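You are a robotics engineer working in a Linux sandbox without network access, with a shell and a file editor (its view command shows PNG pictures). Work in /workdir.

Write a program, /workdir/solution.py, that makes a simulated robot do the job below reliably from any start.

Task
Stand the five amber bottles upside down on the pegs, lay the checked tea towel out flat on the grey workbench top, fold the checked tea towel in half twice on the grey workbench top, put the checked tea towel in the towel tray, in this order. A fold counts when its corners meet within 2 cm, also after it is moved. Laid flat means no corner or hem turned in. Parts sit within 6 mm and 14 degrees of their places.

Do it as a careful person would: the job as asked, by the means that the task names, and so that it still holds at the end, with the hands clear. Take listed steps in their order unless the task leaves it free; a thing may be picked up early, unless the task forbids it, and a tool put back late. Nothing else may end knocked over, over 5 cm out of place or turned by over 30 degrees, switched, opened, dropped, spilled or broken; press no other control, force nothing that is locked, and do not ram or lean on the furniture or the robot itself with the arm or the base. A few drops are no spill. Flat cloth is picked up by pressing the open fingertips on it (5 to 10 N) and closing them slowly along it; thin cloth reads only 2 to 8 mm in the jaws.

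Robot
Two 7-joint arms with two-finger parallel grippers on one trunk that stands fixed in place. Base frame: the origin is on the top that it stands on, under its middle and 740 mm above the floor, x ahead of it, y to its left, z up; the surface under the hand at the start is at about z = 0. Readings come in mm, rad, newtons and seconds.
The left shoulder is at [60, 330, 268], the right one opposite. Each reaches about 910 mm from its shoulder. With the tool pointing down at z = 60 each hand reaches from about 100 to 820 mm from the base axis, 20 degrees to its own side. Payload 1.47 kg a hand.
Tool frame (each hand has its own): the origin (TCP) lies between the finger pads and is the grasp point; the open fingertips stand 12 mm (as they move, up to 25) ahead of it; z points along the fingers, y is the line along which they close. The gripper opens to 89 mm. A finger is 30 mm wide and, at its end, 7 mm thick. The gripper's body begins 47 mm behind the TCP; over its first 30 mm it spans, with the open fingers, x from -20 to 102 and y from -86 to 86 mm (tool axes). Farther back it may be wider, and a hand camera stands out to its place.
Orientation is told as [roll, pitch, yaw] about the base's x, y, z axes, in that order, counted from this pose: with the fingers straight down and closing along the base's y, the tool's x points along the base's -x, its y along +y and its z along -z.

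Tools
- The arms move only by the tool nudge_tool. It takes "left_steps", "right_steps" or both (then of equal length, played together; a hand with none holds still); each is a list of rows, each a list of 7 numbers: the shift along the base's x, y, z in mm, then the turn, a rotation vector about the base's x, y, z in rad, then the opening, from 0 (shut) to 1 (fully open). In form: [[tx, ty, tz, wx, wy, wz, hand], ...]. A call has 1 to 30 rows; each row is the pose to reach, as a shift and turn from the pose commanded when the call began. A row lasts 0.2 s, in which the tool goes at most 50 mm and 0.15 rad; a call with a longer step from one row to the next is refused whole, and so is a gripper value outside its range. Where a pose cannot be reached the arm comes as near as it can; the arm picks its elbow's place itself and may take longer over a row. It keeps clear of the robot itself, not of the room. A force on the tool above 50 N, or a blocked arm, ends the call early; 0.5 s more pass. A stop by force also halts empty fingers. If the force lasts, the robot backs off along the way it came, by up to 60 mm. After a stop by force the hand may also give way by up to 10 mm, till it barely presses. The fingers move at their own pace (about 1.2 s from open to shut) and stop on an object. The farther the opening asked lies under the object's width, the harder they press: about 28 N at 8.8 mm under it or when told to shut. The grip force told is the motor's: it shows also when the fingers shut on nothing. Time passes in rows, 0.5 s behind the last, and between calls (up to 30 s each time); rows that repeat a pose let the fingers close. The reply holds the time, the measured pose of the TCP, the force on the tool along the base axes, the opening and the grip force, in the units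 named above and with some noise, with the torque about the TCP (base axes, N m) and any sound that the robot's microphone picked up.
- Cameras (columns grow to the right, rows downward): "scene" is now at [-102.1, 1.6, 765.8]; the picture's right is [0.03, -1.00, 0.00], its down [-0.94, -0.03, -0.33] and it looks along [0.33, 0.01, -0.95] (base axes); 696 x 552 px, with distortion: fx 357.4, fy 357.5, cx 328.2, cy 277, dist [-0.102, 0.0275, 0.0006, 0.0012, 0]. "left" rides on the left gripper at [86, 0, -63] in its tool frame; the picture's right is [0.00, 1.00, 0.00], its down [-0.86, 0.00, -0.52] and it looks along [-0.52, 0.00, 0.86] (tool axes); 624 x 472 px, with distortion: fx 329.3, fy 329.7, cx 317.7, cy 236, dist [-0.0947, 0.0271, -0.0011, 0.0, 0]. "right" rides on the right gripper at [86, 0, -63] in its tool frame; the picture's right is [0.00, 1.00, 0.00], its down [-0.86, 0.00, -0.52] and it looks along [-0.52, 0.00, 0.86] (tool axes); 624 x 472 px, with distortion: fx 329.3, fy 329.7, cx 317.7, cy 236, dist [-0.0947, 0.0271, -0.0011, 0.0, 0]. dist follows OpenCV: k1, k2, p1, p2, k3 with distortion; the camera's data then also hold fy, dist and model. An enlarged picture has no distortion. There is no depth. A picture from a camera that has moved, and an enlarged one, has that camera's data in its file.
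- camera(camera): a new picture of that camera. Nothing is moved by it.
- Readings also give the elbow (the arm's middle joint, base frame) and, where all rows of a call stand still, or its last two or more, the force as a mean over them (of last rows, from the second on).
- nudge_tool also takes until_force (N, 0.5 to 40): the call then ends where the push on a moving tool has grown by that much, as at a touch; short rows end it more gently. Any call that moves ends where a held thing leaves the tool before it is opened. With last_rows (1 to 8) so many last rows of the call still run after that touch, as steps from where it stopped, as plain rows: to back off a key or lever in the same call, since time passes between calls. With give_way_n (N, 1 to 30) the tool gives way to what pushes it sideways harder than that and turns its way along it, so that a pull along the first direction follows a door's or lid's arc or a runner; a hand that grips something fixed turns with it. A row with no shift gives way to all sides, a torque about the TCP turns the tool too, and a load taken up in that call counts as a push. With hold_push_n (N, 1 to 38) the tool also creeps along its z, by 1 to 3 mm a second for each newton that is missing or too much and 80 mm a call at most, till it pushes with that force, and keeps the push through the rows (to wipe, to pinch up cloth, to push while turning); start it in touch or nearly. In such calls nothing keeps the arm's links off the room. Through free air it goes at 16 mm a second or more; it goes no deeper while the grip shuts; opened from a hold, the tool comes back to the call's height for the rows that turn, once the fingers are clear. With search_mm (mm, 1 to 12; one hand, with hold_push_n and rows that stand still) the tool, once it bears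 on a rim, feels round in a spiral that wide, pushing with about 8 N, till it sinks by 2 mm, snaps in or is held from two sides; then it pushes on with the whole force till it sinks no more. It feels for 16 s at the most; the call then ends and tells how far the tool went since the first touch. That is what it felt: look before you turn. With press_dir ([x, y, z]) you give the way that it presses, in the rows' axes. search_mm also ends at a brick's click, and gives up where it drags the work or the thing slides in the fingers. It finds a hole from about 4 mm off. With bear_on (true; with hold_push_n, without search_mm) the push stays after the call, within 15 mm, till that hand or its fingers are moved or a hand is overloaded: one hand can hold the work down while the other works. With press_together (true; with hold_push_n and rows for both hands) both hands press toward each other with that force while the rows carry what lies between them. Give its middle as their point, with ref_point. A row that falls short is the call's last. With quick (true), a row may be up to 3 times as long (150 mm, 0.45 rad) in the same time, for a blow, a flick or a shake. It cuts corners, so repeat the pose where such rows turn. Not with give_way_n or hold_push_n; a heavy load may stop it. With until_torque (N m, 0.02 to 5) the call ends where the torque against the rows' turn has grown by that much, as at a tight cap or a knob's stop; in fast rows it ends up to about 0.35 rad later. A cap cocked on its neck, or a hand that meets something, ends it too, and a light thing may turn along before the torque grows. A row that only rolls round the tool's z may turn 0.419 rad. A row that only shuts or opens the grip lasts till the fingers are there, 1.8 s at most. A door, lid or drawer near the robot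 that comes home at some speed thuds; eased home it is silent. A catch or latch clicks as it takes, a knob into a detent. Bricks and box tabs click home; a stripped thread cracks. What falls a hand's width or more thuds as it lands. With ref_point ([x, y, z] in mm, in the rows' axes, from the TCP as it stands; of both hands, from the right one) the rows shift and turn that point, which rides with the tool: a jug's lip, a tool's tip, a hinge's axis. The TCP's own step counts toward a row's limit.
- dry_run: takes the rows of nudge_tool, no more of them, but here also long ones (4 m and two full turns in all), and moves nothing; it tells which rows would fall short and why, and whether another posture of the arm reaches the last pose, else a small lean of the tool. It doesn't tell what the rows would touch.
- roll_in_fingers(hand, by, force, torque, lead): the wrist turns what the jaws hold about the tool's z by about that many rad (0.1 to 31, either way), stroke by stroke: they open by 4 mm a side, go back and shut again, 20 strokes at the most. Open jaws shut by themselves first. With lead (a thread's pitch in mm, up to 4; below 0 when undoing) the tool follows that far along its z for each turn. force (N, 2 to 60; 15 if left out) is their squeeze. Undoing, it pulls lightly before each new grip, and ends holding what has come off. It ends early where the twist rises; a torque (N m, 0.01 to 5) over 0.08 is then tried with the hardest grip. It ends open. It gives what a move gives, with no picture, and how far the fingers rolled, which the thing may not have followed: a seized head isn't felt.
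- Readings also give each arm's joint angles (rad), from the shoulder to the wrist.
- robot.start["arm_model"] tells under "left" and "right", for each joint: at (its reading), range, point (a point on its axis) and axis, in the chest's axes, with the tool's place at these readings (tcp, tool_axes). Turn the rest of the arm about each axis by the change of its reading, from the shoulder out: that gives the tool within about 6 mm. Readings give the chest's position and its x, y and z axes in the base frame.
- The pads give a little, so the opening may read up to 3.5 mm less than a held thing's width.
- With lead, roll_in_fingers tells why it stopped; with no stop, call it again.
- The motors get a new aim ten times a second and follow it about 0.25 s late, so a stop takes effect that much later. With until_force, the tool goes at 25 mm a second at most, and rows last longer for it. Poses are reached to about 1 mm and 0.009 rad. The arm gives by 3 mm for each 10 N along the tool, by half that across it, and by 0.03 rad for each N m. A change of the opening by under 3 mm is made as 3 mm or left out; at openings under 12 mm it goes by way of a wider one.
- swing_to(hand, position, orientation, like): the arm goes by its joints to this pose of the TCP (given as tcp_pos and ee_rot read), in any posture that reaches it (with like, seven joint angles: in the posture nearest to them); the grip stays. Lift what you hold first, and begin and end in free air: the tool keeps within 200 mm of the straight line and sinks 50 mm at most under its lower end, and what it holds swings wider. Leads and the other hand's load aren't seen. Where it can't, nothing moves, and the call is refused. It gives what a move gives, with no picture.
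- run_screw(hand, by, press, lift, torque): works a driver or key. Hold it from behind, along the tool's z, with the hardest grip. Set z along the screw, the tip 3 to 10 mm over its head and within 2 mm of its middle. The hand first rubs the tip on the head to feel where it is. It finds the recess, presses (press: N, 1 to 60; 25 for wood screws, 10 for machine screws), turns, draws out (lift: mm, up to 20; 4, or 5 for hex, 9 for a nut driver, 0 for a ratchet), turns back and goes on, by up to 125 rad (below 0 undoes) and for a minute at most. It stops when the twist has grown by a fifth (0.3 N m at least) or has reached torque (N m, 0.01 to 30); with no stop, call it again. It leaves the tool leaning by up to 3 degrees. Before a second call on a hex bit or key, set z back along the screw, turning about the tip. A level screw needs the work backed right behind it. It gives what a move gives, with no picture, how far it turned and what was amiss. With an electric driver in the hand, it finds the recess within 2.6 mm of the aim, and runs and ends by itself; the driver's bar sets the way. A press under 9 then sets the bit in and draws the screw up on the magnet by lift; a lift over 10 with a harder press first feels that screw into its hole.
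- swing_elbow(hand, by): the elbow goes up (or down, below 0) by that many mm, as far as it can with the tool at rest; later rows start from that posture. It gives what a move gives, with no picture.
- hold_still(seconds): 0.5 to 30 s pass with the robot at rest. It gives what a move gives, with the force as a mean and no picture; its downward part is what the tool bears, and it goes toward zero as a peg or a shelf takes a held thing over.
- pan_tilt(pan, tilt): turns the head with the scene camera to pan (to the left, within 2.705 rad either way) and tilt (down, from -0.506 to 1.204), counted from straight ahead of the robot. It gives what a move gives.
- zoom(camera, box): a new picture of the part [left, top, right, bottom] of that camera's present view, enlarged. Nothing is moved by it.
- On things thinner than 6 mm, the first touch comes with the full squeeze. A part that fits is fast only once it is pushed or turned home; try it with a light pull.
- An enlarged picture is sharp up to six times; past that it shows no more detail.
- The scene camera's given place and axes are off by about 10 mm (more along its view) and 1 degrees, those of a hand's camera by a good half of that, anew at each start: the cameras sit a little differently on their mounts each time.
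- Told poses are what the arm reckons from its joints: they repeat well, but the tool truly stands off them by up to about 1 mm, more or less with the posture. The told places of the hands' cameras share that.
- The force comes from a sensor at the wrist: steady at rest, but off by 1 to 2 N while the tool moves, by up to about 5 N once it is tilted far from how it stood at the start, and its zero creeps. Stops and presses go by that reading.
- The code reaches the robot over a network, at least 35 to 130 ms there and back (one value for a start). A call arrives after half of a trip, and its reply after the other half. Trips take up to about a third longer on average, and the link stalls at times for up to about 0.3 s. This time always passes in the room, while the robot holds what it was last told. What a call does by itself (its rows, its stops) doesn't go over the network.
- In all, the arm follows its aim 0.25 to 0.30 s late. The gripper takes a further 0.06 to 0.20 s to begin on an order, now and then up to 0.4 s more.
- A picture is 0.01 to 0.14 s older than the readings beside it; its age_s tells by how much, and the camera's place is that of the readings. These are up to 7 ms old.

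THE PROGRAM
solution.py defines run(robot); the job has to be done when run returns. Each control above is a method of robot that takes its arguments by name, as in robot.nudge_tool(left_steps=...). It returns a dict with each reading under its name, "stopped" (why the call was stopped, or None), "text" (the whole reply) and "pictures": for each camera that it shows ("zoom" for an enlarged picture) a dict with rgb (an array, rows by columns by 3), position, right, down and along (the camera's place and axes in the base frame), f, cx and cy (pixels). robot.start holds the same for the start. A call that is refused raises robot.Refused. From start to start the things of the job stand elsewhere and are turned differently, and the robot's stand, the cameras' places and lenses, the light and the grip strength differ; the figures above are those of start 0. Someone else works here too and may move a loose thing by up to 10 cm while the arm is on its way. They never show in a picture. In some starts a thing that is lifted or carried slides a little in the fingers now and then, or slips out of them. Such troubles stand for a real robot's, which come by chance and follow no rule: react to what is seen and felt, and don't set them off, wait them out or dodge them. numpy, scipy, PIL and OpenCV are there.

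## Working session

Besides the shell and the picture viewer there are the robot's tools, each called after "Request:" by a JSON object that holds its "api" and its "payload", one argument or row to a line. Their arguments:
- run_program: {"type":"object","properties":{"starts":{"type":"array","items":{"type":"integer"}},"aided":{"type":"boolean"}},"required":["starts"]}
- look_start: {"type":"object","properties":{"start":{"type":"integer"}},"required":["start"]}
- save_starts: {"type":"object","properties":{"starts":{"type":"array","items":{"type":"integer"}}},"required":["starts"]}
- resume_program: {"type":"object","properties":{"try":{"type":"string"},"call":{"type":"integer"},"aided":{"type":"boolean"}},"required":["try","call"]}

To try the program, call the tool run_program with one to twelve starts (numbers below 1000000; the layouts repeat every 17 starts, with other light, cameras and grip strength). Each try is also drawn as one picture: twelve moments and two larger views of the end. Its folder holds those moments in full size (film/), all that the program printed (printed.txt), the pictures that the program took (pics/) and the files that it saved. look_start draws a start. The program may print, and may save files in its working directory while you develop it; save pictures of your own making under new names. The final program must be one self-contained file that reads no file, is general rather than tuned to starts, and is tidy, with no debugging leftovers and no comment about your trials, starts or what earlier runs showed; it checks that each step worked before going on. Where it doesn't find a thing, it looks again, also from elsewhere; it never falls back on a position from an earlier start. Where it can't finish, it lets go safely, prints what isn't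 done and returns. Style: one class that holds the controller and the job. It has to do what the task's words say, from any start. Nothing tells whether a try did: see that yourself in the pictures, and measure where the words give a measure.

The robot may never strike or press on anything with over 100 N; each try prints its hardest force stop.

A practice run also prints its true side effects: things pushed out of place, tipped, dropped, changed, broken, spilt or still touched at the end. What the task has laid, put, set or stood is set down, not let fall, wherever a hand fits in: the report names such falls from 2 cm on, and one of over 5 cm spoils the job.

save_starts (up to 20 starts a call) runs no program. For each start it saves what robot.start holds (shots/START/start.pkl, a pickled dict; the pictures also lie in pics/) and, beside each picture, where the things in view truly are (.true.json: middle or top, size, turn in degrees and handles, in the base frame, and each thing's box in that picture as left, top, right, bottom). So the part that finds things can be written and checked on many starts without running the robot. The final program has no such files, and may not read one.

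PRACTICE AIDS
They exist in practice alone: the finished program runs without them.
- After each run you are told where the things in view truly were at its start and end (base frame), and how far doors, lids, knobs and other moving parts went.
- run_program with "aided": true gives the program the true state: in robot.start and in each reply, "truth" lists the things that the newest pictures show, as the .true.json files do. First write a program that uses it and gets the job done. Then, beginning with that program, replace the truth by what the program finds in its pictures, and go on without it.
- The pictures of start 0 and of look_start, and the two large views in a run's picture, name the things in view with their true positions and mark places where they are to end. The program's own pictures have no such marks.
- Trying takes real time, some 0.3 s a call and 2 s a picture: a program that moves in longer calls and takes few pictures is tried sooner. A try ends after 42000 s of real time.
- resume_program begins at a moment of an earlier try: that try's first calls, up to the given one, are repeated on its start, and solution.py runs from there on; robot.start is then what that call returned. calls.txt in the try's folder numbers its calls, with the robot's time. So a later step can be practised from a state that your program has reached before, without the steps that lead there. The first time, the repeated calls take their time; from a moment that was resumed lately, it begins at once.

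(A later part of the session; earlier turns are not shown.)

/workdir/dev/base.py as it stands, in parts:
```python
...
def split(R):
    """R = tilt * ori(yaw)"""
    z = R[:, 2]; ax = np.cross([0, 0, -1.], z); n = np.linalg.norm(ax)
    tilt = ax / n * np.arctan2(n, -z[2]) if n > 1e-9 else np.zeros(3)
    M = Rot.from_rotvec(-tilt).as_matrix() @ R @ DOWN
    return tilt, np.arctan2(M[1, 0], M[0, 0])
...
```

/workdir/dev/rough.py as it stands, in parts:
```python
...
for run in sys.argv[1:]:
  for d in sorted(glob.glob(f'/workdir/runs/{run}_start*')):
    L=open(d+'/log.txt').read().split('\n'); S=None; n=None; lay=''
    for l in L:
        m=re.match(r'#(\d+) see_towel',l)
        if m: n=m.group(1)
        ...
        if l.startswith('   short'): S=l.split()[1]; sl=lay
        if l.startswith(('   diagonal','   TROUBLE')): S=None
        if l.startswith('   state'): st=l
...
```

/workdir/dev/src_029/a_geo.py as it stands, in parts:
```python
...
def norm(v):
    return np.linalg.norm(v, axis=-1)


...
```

View /tmp/a.png

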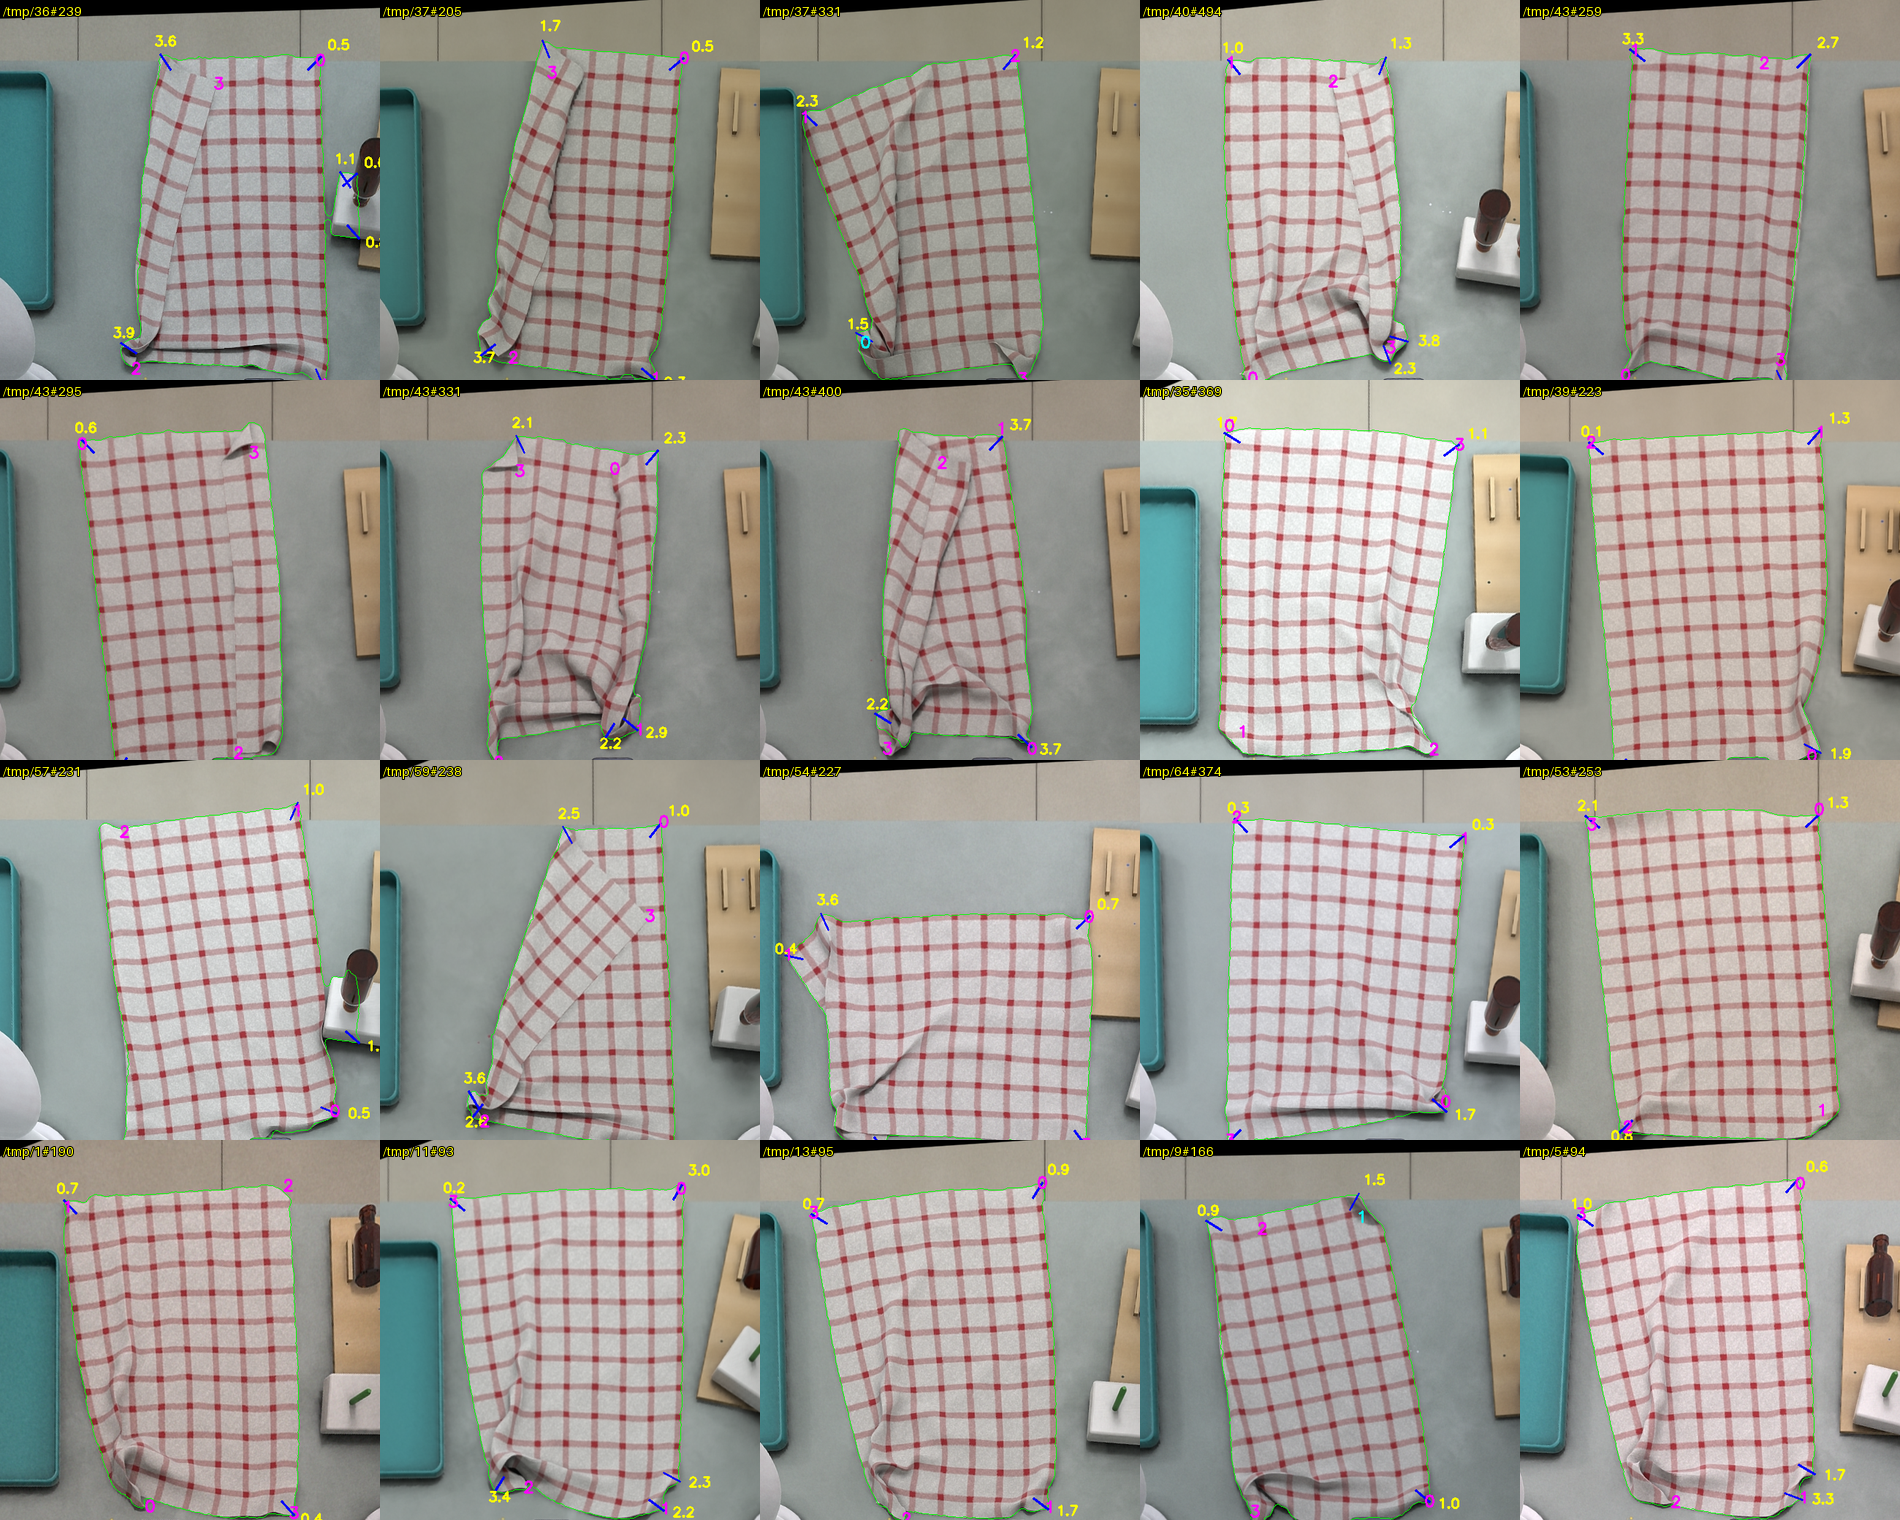

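```bash
cd /workdir; cat > dev/pins.py <<'E'
"""pins.py runs : trailing pinches: true tip against the pinch, and what came of it"""
import sys,re,glob,numpy as np
rows=[]
for run in sys.argv[1:]:
  for d in sorted(glob.glob(f'/workdir/runs/{run}_start*')):
    L=open(d+'/log.txt').read().split('\n'); T=None; held={}; D=0; n=0
    for i,l in enumerate(L):
        m=re.match(r'#(\d+) see_towel',l)
        if m: n=m.group(1)
        if l.startswith('   T '): T=np.array(eval(l[5:l.index(']]')+2]),float)
        if l.startswith('   pinch'):
            m=re.match(r'   pinch (\w+) (\[.*\]) (\S+) (\d+)',l); h=m.group(1); p=np.array(eval(m.group(2))); yaw=float(m.group(3)); w=int(m.group(4))
            c=np.linalg.norm(T[:,:2]-p,axis=1).argmin(); r=T[c,:2]-p; ax=np.array([-np.sin(yaw),np.cos(yaw)])
            g=[re.search(r' w([\d.]+)',x).group(1) for x in L[i:i+12] if ' pinch_corner nudge' in x][:1]
            held[h]=dict(k=d[-3:].strip('t')+':'+n,w=w,c=c,al=abs(r@ax),lat=abs(r@[ax[1],-ax[0]]),z=T[c,2],g=g and g[0],new=True)
        if l.startswith('   diagonal'): D=float(l.split()[1])
        if l.startswith('   lay'):
            mv=[x for x in L[:i] if 'together nudge' in x][-1]
            for h,v in held.items():
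                if not v['new']: continue
                v['new']=False; f=np.array(eval(re.search(r' %s(\[[^]]*\])'%h[0],mv).group(1)))-[0,0,25]
                adj={0:3,3:0,1:2,2:1}[v['c']]
                rows.append((v['w'],v['al'],'%s %-7s %s w%d c%d along %3d lat %3d z %2d gap %-4s D%d off %3d adj %3d'%(run,v['k'],h[0],v['w'],v['c'],v['al'],v['lat'],v['z'],v['g'],D,np.linalg.norm(T[v['c']]-f),np.linalg.norm(T[adj]-f))))
for r in sorted(rows): print(r[2])
E
python3 dev/pins.py 029
```

```text
029 55:361  l w46 c2 along   0 lat  38 z 12 gap 3.6  D476 off  33 adj 200
029 66:256  r w46 c1 along   0 lat  36 z  1 gap 2.4  D439 off  28 adj 147
029 52:257  r w46 c0 along   0 lat  35 z  1 gap 2.9  D457 off  33 adj 208
029 61:391  l w46 c3 along   0 lat  37 z  1 gap 2.2  D502 off  35 adj 199
029 51:207  l w46 c3 along   0 lat  36 z  1 gap 2.5  D455 off  37 adj 160
029 61:306  r w46 c0 along   0 lat  38 z  1 gap 2.9  D466 off  35 adj 182
029 55:259  l w46 c2 along   0 lat  37 z 10 gap 2.8  D439 off  20 adj 182
029 62:198  r w46 c1 along   0 lat  37 z  1 gap 2.7  D448 off  41 adj 195
029 52:390  r w46 c1 along   0 lat  34 z  1 gap 2.3  D496 off  35 adj 192
029 52:217  l w46 c3 along   1 lat  34 z  1 gap 2.3  D472 off  38 adj 144
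029 53:216  l w46 c3 along   1 lat  35 z  1 gap 2.7  D519 off  35 adj 226
029 52:366  l w46 c2 along   1 lat  36 z  4 gap 3.2  D469 off  34 adj 183
029 55:219  r w46 c1 along   1 lat  35 z  1 gap 2.4  D477 off  36 adj 172
029 62:222  l w46 c2 along   1 lat  40 z  6 gap 2.7  D470 off  41 adj 231
029 54:269  l w46 c0 along   4 lat  41 z  9 gap 3.4  D493 off  41 adj 215
029 66:296  l w46 c2 along   5 lat  40 z 17 gap 3.1  D503 off  32 adj 275
029 52:281  l w46 c3 along  11 lat  27 z  1 gap 2.3  D407 off  39 adj 164
029 61:229  l w46 c3 along  20 lat   4 z  1 gap 2.2  D429 off  68 adj 170
029 51:377  r w54 c1 along   0 lat  31 z  1 gap 5.3  D425 off  34 adj 135
029 61:378  r w54 c0 along   1 lat   4 z  1 gap 3.6  D445 off  10 adj 201
029 52:292  r w54 c1 along   1 lat  87 z  1 gap 3.5  D407 off  49 adj  89
029 54:190  l w54 c2 along   3 lat  78 z  1 gap 3.4  D390 off  75 adj 223
029 62:209  l w54 c3 along   4 lat  31 z  1 gap 3.1  D448 off  50 adj 130
029 61:258  l w54 c3 along   4 lat  12 z 18 gap 7.2  D450 off  16 adj 222
029 62:185  l w54 c2 along   5 lat  36 z  1 gap 3.5  D388 off  36 adj 208
029 52:244  l w54 c3 along   6 lat   0 z  3 gap 3.2  D406 off  46 adj 199
029 51:234  l w54 c0 along   6 lat  14 z  3 gap 3.1  D386 off  17 adj  82
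029 61:276  l w54 c3 along   7 lat  16 z 18 gap 10.1 D461 off  28 adj 197
029 64:175  l w54 c2 along   7 lat  39 z  5 gap 2.8  D418 off  42 adj 133
029 59:212  l w54 c2 along   7 lat  20 z  1 gap 3.1  D402 off  23 adj 238
029 51:311  l w54 c3 along   8 lat  32 z 47 gap 9.6  D381 off  46 adj  75
029 51:295  r w54 c2 along  10 lat  39 z  1 gap 4.7  D393 off  38 adj 114
029 51:250  r w54 c1 along  10 lat  71 z  9 gap 4.0  D390 off  41 adj 164
029 55:206  r w54 c0 along  11 lat  15 z  1 gap 4.4  D422 off  23 adj 123
029 55:230  l w54 c3 along  11 lat  44 z  1 gap 4.0  D477 off  38 adj 111
029 55:246  r w54 c1 along  12 lat  19 z  9 gap 3.6  D390 off  14 adj 196
029 51:218  r w54 c1 along  15 lat  64 z  1 gap 4.0  D455 off  50 adj  78
029 52:308  l w54 c3 along  17 lat  23 z  5 gap 3.2  D376 off  25 adj 248
029 52:377  r w54 c3 along  17 lat  20 z  5 gap 4.3  D469 off 121 adj  49
029 55:348  r w54 c1 along  19 lat  14 z 10 gap 3.6  D415 off  13 adj 219
029 52:268  l w54 c2 along  19 lat  13 z  1 gap 2.9  D457 off  12 adj 163
029 59:265  r w54 c0 along  19 lat  17 z  1 gap 4.4  D468 off  23 adj 198
029 54:201  r w54 c0 along  23 lat   9 z  1 gap 3.0  D390 off  14 adj 192
029 52:188  l w54 c2 along  23 lat   2 z  1 gap 2.9  D398 off   3 adj  38
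029 61:333  r w54 c0 along  24 lat   3 z  1 gap 4.0  D471 off   5 adj 144
029 59:249  l w54 c2 along  24 lat   2 z  1 gap 2.3  D487 off   3 adj 234
029 61:240  r w54 c1 along  24 lat   9 z  2 gap 3.2  D429 off  21 adj 134
029 53:187  l w54 c2 along  25 lat   7 z  1 gap 8.7  D422 off   2 adj 182
029 59:281  l w54 c2 along  25 lat   1 z  2 gap 2.7  D457 off  11 adj 255
029 51:361  l w54 c3 along  25 lat   7 z  2 gap 3.7  D439 off   7 adj 151
029 52:401  l w54 c3 along  25 lat   1 z 15 gap 3.2  D496 off  22 adj 226
029 55:337  l w54 c3 along  26 lat   3 z  1 gap 4.8  D415 off   5 adj 154
029 54:256  r w54 c3 along  26 lat   0 z  1 gap 3.4  D454 off   5 adj 196
029 54:238  l w54 c1 along  26 lat   2 z  1 gap 3.0  D447 off   5 adj 176
029 66:267  l w54 c3 along  26 lat  11 z 16 gap 2.9  D439 off  10 adj 147
029 57:242  l w54 c2 along  26 lat  18 z 15 gap 6.5  D459 off  23 adj 226
029 51:194  l w54 c2 along  26 lat   2 z  1 gap 2.5  D438 off   4 adj 196
029 52:353  l w54 c3 along  26 lat   4 z  9 gap 3.2  D401 off   9 adj 111
029 61:293  r w54 c1 along  26 lat   0 z 20 gap 3.2  D436 off   2 adj 114
029 55:270  r w54 c0 along  26 lat   1 z  1 gap 2.8  D439 off   3 adj 243
029 62:233  r w54 c0 along  26 lat   1 z  1 gap 3.1  D470 off   5 adj 257
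029 63:188  l w54 c2 along  27 lat   1 z  1 gap 2.4  D462 off   2 adj 253
029 61:317  l w54 c2 along  27 lat   8 z 12 gap 2.9  D466 off   7 adj 241
029 53:227  r w54 c1 along  27 lat   3 z  1 gap 2.3  D519 off   1 adj 269
029 66:283  r w54 c1 along  27 lat  21 z 12 gap 4.0  D434 off  16 adj 199
029 55:188  l w54 c2 along  27 lat   1 z  1 gap 2.8  D437 off   1 adj 217
029 53:203  r w54 c0 along  27 lat   1 z  5 gap 2.3  D481 off   6 adj 203
029 52:228  r w54 c1 along  27 lat   3 z  1 gap 2.9  D472 off   4 adj  83
029 51:266  l w54 c3 along  27 lat   0 z  1 gap 3.1  D450 off   3 adj  76
029 64:191  r w54 c0 along  27 lat   1 z  1 gap 2.4  D491 off   5 adj 257
029 66:243  r w54 c0 along  27 lat   1 z  4 gap 2.9  D504 off  12 adj 227
029 54:296  l w54 c0 along  27 lat   1 z  1 gap 2.7  D498 off   2 adj 246
029 55:372  r w54 c0 along  27 lat   0 z  1 gap 2.4  D476 off   1 adj 261
029 64:348  r w54 c0 along  27 lat   9 z 11 gap 1.6  D398 off  11 adj 248
029 57:205  r w54 c0 along  27 lat   1 z  1 gap 2.4  D472 off   1 adj 252
029 66:323  l w54 c2 along  28 lat  11 z 15 gap 2.4  D478 off  22 adj 251
029 61:200  l w54 c2 along  28 lat   0 z  2 gap 2.5  D440 off  22 adj 186
029 66:307  r w54 c0 along  28 lat   0 z  1 gap 2.4  D503 off   3 adj 145
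029 54:280  r w54 c2 along  28 lat   1 z  3 gap 2.3  D493 off   3 adj 174
029 66:206  r w54 c0 along  28 lat   1 z  1 gap 2.4  D488 off  11 adj 235
029 57:189  l w54 c2 along  28 lat   9 z 10 gap 2.7  D418 off   7 adj 173
029 51:284  l w54 c0 along  28 lat  99 z  1 gap 3.7  D393 off  98 adj 157
029 61:402  r w54 c1 along  29 lat  10 z 12 gap 2.9  D502 off  12 adj 243
029 66:188  l w54 c2 along  29 lat   3 z  4 gap 3.6  D453 off  14 adj 209
029 52:324  r w54 c1 along  30 lat   9 z 18 gap 3.2  D422 off  12 adj 164
029 52:204  r w54 c0 along  30 lat   9 z 22 gap 3.2  D382 off  12 adj 211
029 66:339  r w54 c0 along  31 lat   0 z 14 gap 2.4  D475 off   9 adj 189
029 61:216  r w54 c0 along  31 lat   0 z 11 gap 2.5  D495 off  10 adj 166
029 61:362  l w54 c2 along  32 lat  11 z 18 gap 3.6  D395 off  15 adj 209
029 61:353  r w70 c0 along   8 lat   2 z  1 gap 10.4 D395 off  45 adj 132
029 64:339  l w70 c1 along  11 lat   3 z  5 gap 4.0  D398 off  16 adj   4
029 57:233  r w70 c0 along  30 lat   1 z  1 gap 9.5  D459 off  23 adj 249
029 66:179  r w70 c0 along  34 lat  17 z  1 gap 3.1  D453 off  26 adj 136
029 52:344  r w70 c1 along  36 lat   1 z  4 gap 2.9  D401 off  10 adj 199
029 59:203  r w70 c0 along  36 lat   1 z  1 gap 3.1  D402 off  94 adj 147
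029 62:176  r w70 c0 along  37 lat   0 z  1 gap 3.9  D388 off  99 adj 149
029 54:229  r w70 c3 along  37 lat   0 z  1 gap 2.7  D447 off   8 adj 176
029 52:179  r w70 c0 along  37 lat   1 z  1 gap 3.5  D398 off  94 adj 139
029 53:178  r w70 c0 along  38 lat   0 z  1 gap 3.0  D422 off   7 adj 129
029 51:352  r w70 c1 along  38 lat   3 z  1 gap 3.1  D439 off   9 adj 211
029 64:166  r w70 c0 along  38 lat   0 z  1 gap 7.6  D418 off  94 adj 172
029 55:179  r w70 c0 along  38 lat   1 z  1 gap 2.4  D437 off  94 adj 177
029 57:180  r w70 c0 along  38 lat   2 z  1 gap 4.1  D418 off   9 adj 154
029 63:179  r w70 c0 along  38 lat   1 z  1 gap 3.1  D462 off  20 adj 226
029 61:191  r w70 c0 along  39 lat   1 z  1 gap 2.9  D440 off  86 adj 165
029 51:185  r w70 c0 along  39 lat   1 z  1 gap 2.5  D438 off  84 adj 191
029 59:240  r w70 c0 along  40 lat   0 z  1 gap 2.7  D487 off   6 adj 201
```

```bash
cd /workdir; cat > dev/pins2.py <<'E'
"""pins2.py runs : holder's pinch, flap length and short span"""
import sys,re,glob,numpy as np
rows=[]
for run in sys.argv[1:]:
  for d in sorted(glob.glob(f'/workdir/runs/{run}_start*')):
    L=open(d+'/log.txt').read().split('\n'); T=None; held={}; D=0; n=0; last=None; adj={}
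    for i,l in enumerate(L):
        m=re.match(r'#(\d+) see_towel',l)
        if m: n=m.group(1)
        if l.startswith('   T '): T=np.array(eval(l[5:l.index(']]')+2]),float)
        if l.startswith('   pinch'):
            m=re.match(r'   pinch (\w+) (\[.*\]) (\S+) (\d+)',l); h=m.group(1); p=np.array(eval(m.group(2))); yaw=float(m.group(3)); w=int(m.group(4))
            c=np.linalg.norm(T[:,:2]-p,axis=1).argmin(); r=T[c,:2]-p; ax=np.array([-np.sin(yaw),np.cos(yaw)])
            held[h]=dict(k=d[-3:].strip('t')+':'+n,w=w,c=c,al=abs(r@ax),lat=abs(r@[ax[1],-ax[0]]),z=T[c,2],yaw=yaw); last=h
        if l.startswith('   diagonal'): D=float(l.split()[1])
        if l.startswith('   lay'):
            mv=[x for x in L[:i] if 'together nudge' in x][-1]; ln=n
            for h,v in held.items():
                f=np.array(eval(re.search(r' %s(\[[^]]*\])'%h[0],mv).group(1)))-[0,0,25]
                adj[h]=np.linalg.norm(T[{0:3,3:0,1:2,2:1}[v['c']]]-f); v['off']=np.linalg.norm(T[v['c']]-f)
        if l.startswith('   short') and adj:
            h='left' if last=='right' else 'right'; v=held[h]; x=held[last]
            rows.append((adj[h],'%s lay#%s %-7s %s w%d c%d along %3d lat %3d z %2d off %3d D%d adj %3d other %3d | X w%d c%d al %d lat %d S %s'%(run,ln,v['k'],h[0],v['w'],v['c'],v['al'],v['lat'],v['z'],v.get('off',-1),D,adj[h],adj[last],x['w'],x['c'],x['al'],x['lat'],l.split()[1][:3])))
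for r in sorted(rows): print(r[1])
E
python3 dev/pins2.py 025 029
```

```text
025 lay#315 43:296  r w70 c1 along  39 lat   1 z  1 off   9 D455 adj 177 other 118 | X w46 c2 al 0 lat 36 S 190
025 lay#279 43:260  r w70 c2 along  13 lat  39 z  1 off  39 D456 adj 184 other 228 | X w46 c1 al 0 lat 38 S 176
025 lay#478 40:468  r w54 c3 along  10 lat  10 z  1 off  23 D461 adj 190 other 166 | X w46 c0 al 1 lat 38 S 183
025 lay#243 43:233  r w54 c3 along  16 lat   0 z  1 off   1 D415 adj 195 other 149 | X w46 c0 al 0 lat 37 S 176
025 lay#384 43:341  l w54 c3 along   2 lat  19 z 28 off  23 D407 adj 200 other  92 | X w46 c0 al 0 lat 37 S 185
025 lay#207 39:197  r w54 c0 along  25 lat   2 z  1 off  27 D482 adj 218 other 215 | X w46 c3 al 1 lat 36 S 215
029 lay#210 54:190  l w54 c2 along   3 lat  78 z  1 off  75 D390 adj 223 other 192 | X w46 c3 al 0 lat 36 S 296
025 lay#189 37:179  l w54 c2 along  28 lat   8 z  1 off  18 D426 adj 224 other 173 | X w46 c1 al 0 lat 35 S 190
029 lay#302 61:276  l w54 c3 along   7 lat  16 z 18 off  30 D436 adj 227 other 114 | X w46 c0 al 0 lat 38 S 176
029 lay#221 59:212  l w54 c2 along   7 lat  20 z  1 off  23 D402 adj 238 other 147 | X w46 c1 al 0 lat 33 S 252
029 lay#279 55:270  r w54 c0 along  26 lat   1 z  1 off   3 D439 adj 243 other 182 | X w46 c3 al 0 lat 35 S 236
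029 lay#305 54:296  l w54 c0 along  27 lat   1 z  1 off   2 D498 adj 246 other 186 | X w54 c3 al 0 lat 42 S 231
025 lay#219 35:200  r w70 c0 along  38 lat   0 z  1 off  17 D469 adj 247 other 249 | X w46 c3 al 0 lat 36 S 264
025 lay#315 37:293  l w54 c0 along  29 lat   4 z  8 off   9 D497 adj 247 other 254 | X w46 c3 al 0 lat 36 S 215
029 lay#357 64:348  r w54 c0 along  27 lat   9 z 11 off  11 D398 adj 248 other   4 | X w46 c3 al 0 lat 35 S 262
029 lay#251 57:233  r w70 c0 along  30 lat   1 z  1 off  23 D459 adj 249 other 226 | X w46 c3 al 0 lat 36 S 229
025 lay#223 36:196  l w54 c2 along  28 lat   2 z  2 off  12 D445 adj 251 other 129 | X w46 c1 al 1 lat 36 S 256
029 lay#214 57:205  r w54 c0 along  27 lat   1 z  1 off   1 D472 adj 252 other 170 | X w46 c3 al 0 lat 37 S 248
025 lay#353 35:343  l w54 c1 along  27 lat   2 z  1 off   8 D466 adj 252 other 190 | X w46 c2 al 3 lat 37 S 206
029 lay#197 63:188  l w54 c2 along  27 lat   1 z  1 off   2 D462 adj 253 other 226 | X w46 c1 al 0 lat 37 S 255
029 lay#290 59:281  l w54 c2 along  25 lat   1 z  2 off  11 D457 adj 255 other 204 | X w46 c1 al 0 lat 35 S 257
029 lay#200 64:191  r w54 c0 along  27 lat   1 z  1 off   5 D491 adj 257 other 146 | X w46 c3 al 0 lat 34 S 252
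029 lay#242 62:233  r w54 c0 along  26 lat   1 z  1 off   5 D470 adj 257 other 231 | X w46 c3 al 0 lat 36 S 256
025 lay#290 40:280  l w54 c2 along  26 lat   1 z  1 off   2 D444 adj 259 other 152 | X w46 c1 al 1 lat 36 S 245
025 lay#390 47:380  r w54 c0 along  27 lat   2 z  1 off  13 D484 adj 259 other 192 | X w46 c3 al 0 lat 36 S 253
025 lay#366 39:339  r w54 c3 along  26 lat   7 z 15 off   7 D465 adj 259 other 190 | X w46 c0 al 0 lat 36 S 223
025 lay#225 37:215  l w54 c2 along  27 lat   0 z  1 off   2 D485 adj 260 other 203 | X w46 c1 al 1 lat 36 S 223
029 lay#381 55:372  r w54 c0 along  27 lat   0 z  1 off   1 D476 adj 261 other 200 | X w46 c3 al 0 lat 36 S 248
025 lay#207 42:197  l w54 c2 along  25 lat   2 z  1 off   3 D495 adj 262 other 239 | X w46 c1 al 0 lat 37 S 248
025 lay#304 38:275  r w54 c1 along  26 lat   3 z  1 off   6 D468 adj 262 other 241 | X w46 c2 al 0 lat 34 S 224
025 lay#199 34:189  l w54 c2 along  27 lat   0 z  1 off   3 D440 adj 263 other 169 | X w46 c1 al 1 lat 36 S 246
029 lay#236 53:227  r w54 c1 along  27 lat   3 z  1 off   1 D519 adj 269 other 226 | X w46 c2 al 0 lat 36 S 225
025 lay#230 38:220  r w54 c0 along  26 lat   2 z  1 off   3 D482 adj 271 other 193 | X w46 c3 al 1 lat 34 S 226
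025 lay#259 36:249  l w54 c2 along  27 lat   1 z  2 off   4 D493 adj 281 other 156 | X w46 c1 al 0 lat 35 S 261
```

```bash
cd /workdir && wc -l src/*.py && cat build.sh && cat src/g_job.py
```

```text
   253 src/a_geo.py
   109 src/b_arm.py
   147 src/b_cloth.py
   270 src/c_ctl.py
   408 src/d_bottles.py
   164 src/e_bench.py
   325 src/f_cloth.py
    71 src/g_job.py
     9 src/x1.py
    43 src/x2.py
    56 src/x3.py
     8 src/x4.py
     2 src/x5.py
    13 src/x6.py
    16 src/y_oracle.py
    37 src/z_dev.py
  1931 total
#!/bin/bash
# build.sh xN : development build with experiment xN
cd /workdir; cat src/[a-h]_*.py src/z_dev.py src/y_oracle.py src/$1.py > solution.py; python3 -m py_compile solution.py

    # ------------------------------------------------------------ the job

    def towel_state(self, towel, highest):
        """How far the towel has come, judged by its outline, but no further than highest."""
        corners, missing = fit_sheet(towel)
        right, far, left, near = side_lengths(corners)
        deep, wide = np.array([right, left]), np.array([far, near])
        square = abs(heading(corners[1] + corners[2] - corners[0] - corners[3]))
        in_lane = self.right_bound - 70 < corners[:, 1].min() and corners[:, 1].max() < self.left_bound() + 70

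        def measures(depth, width):
            return np.all(np.abs(deep - depth) < 16) and np.all(np.abs(wide - width) < 16)
        self.log("state", highest, corners.round().astype(int).tolist(), side_lengths(corners).round(1), missing.round(1).tolist())  # DEV
        box = np.sort(cv2.minAreaRect(towel["outline"].astype(np.float32))[1])
        turned = measures(TOWEL_WIDTH, TOWEL_LENGTH / 2)
        tests = {STOWED: np.all(np.abs(box - [TOWEL_WIDTH / 2 + 5, TOWEL_LENGTH / 2 + 5]) < 18) and self.outside_tray(towel["outline"]).max() < 3,
                 QUARTERED: in_lane and square < 0.3 and measures(TOWEL_WIDTH / 2, TOWEL_LENGTH / 2),
                 TURNED: in_lane and square < 0.2 and turned,
                 HALVED: in_lane and (turned or measures(TOWEL_LENGTH / 2, TOWEL_WIDTH)),
                 FLAT: in_lane and square < 0.3 and deep.min() > 0.965 * TOWEL_LENGTH and wide.min() > 0.96 * TOWEL_WIDTH and missing.max() < 10,
                 ROUGH: in_lane and square < 0.3 and deep.min() > 0.7 * TOWEL_LENGTH and far > 0.88 * TOWEL_WIDTH and missing[1:3].max() < 25,
                 CRUMPLED: True}
        return max(state for state, passed in tests.items() if passed and state <= highest)

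    def handle_towel(self):
        """Looks at the towel and takes the next step from the state that it is in, till it lies folded in the tray."""
        steps = (self.spread, self.spread_again, self.fold_across, self.turn_towel, self.fold_along, self.stow)
        towel, state = self.find_towel(), CRUMPLED
        for _ in range(self.patience):
            try:
                if state in (CRUMPLED, HALVED) and self.widen_lane():
                    towel = self.find_towel()
                steps[state](towel)
            except self.troubles as trouble:
                print("trying again, as", trouble)
                self.log("TROUBLE", str(trouble)[:150])  # DEV
                self.put_down()
            self.park()
            towel = self.find_towel(self.tray[1], 7.0) if state == QUARTERED and self.find_tray() else self.find_towel()
            state = self.towel_state(towel, max(state + 1, FLAT))
            self.log("STATE", state)  # DEV
            if state == STOWED:
                return
        raise RuntimeError("the towel is not folded and in the tray")

    def tidy_up(self):
        """Takes the hands clear, and slides the tray back if it had to make way."""
        self.park()
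        if self.tray_shift.any():
            self.return_tray(-np.inf)

    def work(self):
        """Takes the job's steps in their order; where one can't be finished, it says what isn't done."""
        undone = ["standing the bottles on the pegs", "spreading, folding and stowing the towel", "tidying up"]
        try:
            self.calibrate_head() or self.calibrate_head()
            self.stand_bottles()
            undone.pop(0)
            self.survey_bench()
            self.handle_towel()
            undone.pop(0)
        except self.troubles as trouble:
            print("stopped, as", trouble)
            self.log("STOPPED", str(trouble)[:150])  # DEV
        try:
            self.tidy_up()
            undone.pop()
        except self.troubles as trouble:
            print("stopped, as", trouble)
        print("not done: " + "; ".join(undone) if undone else "done")
```

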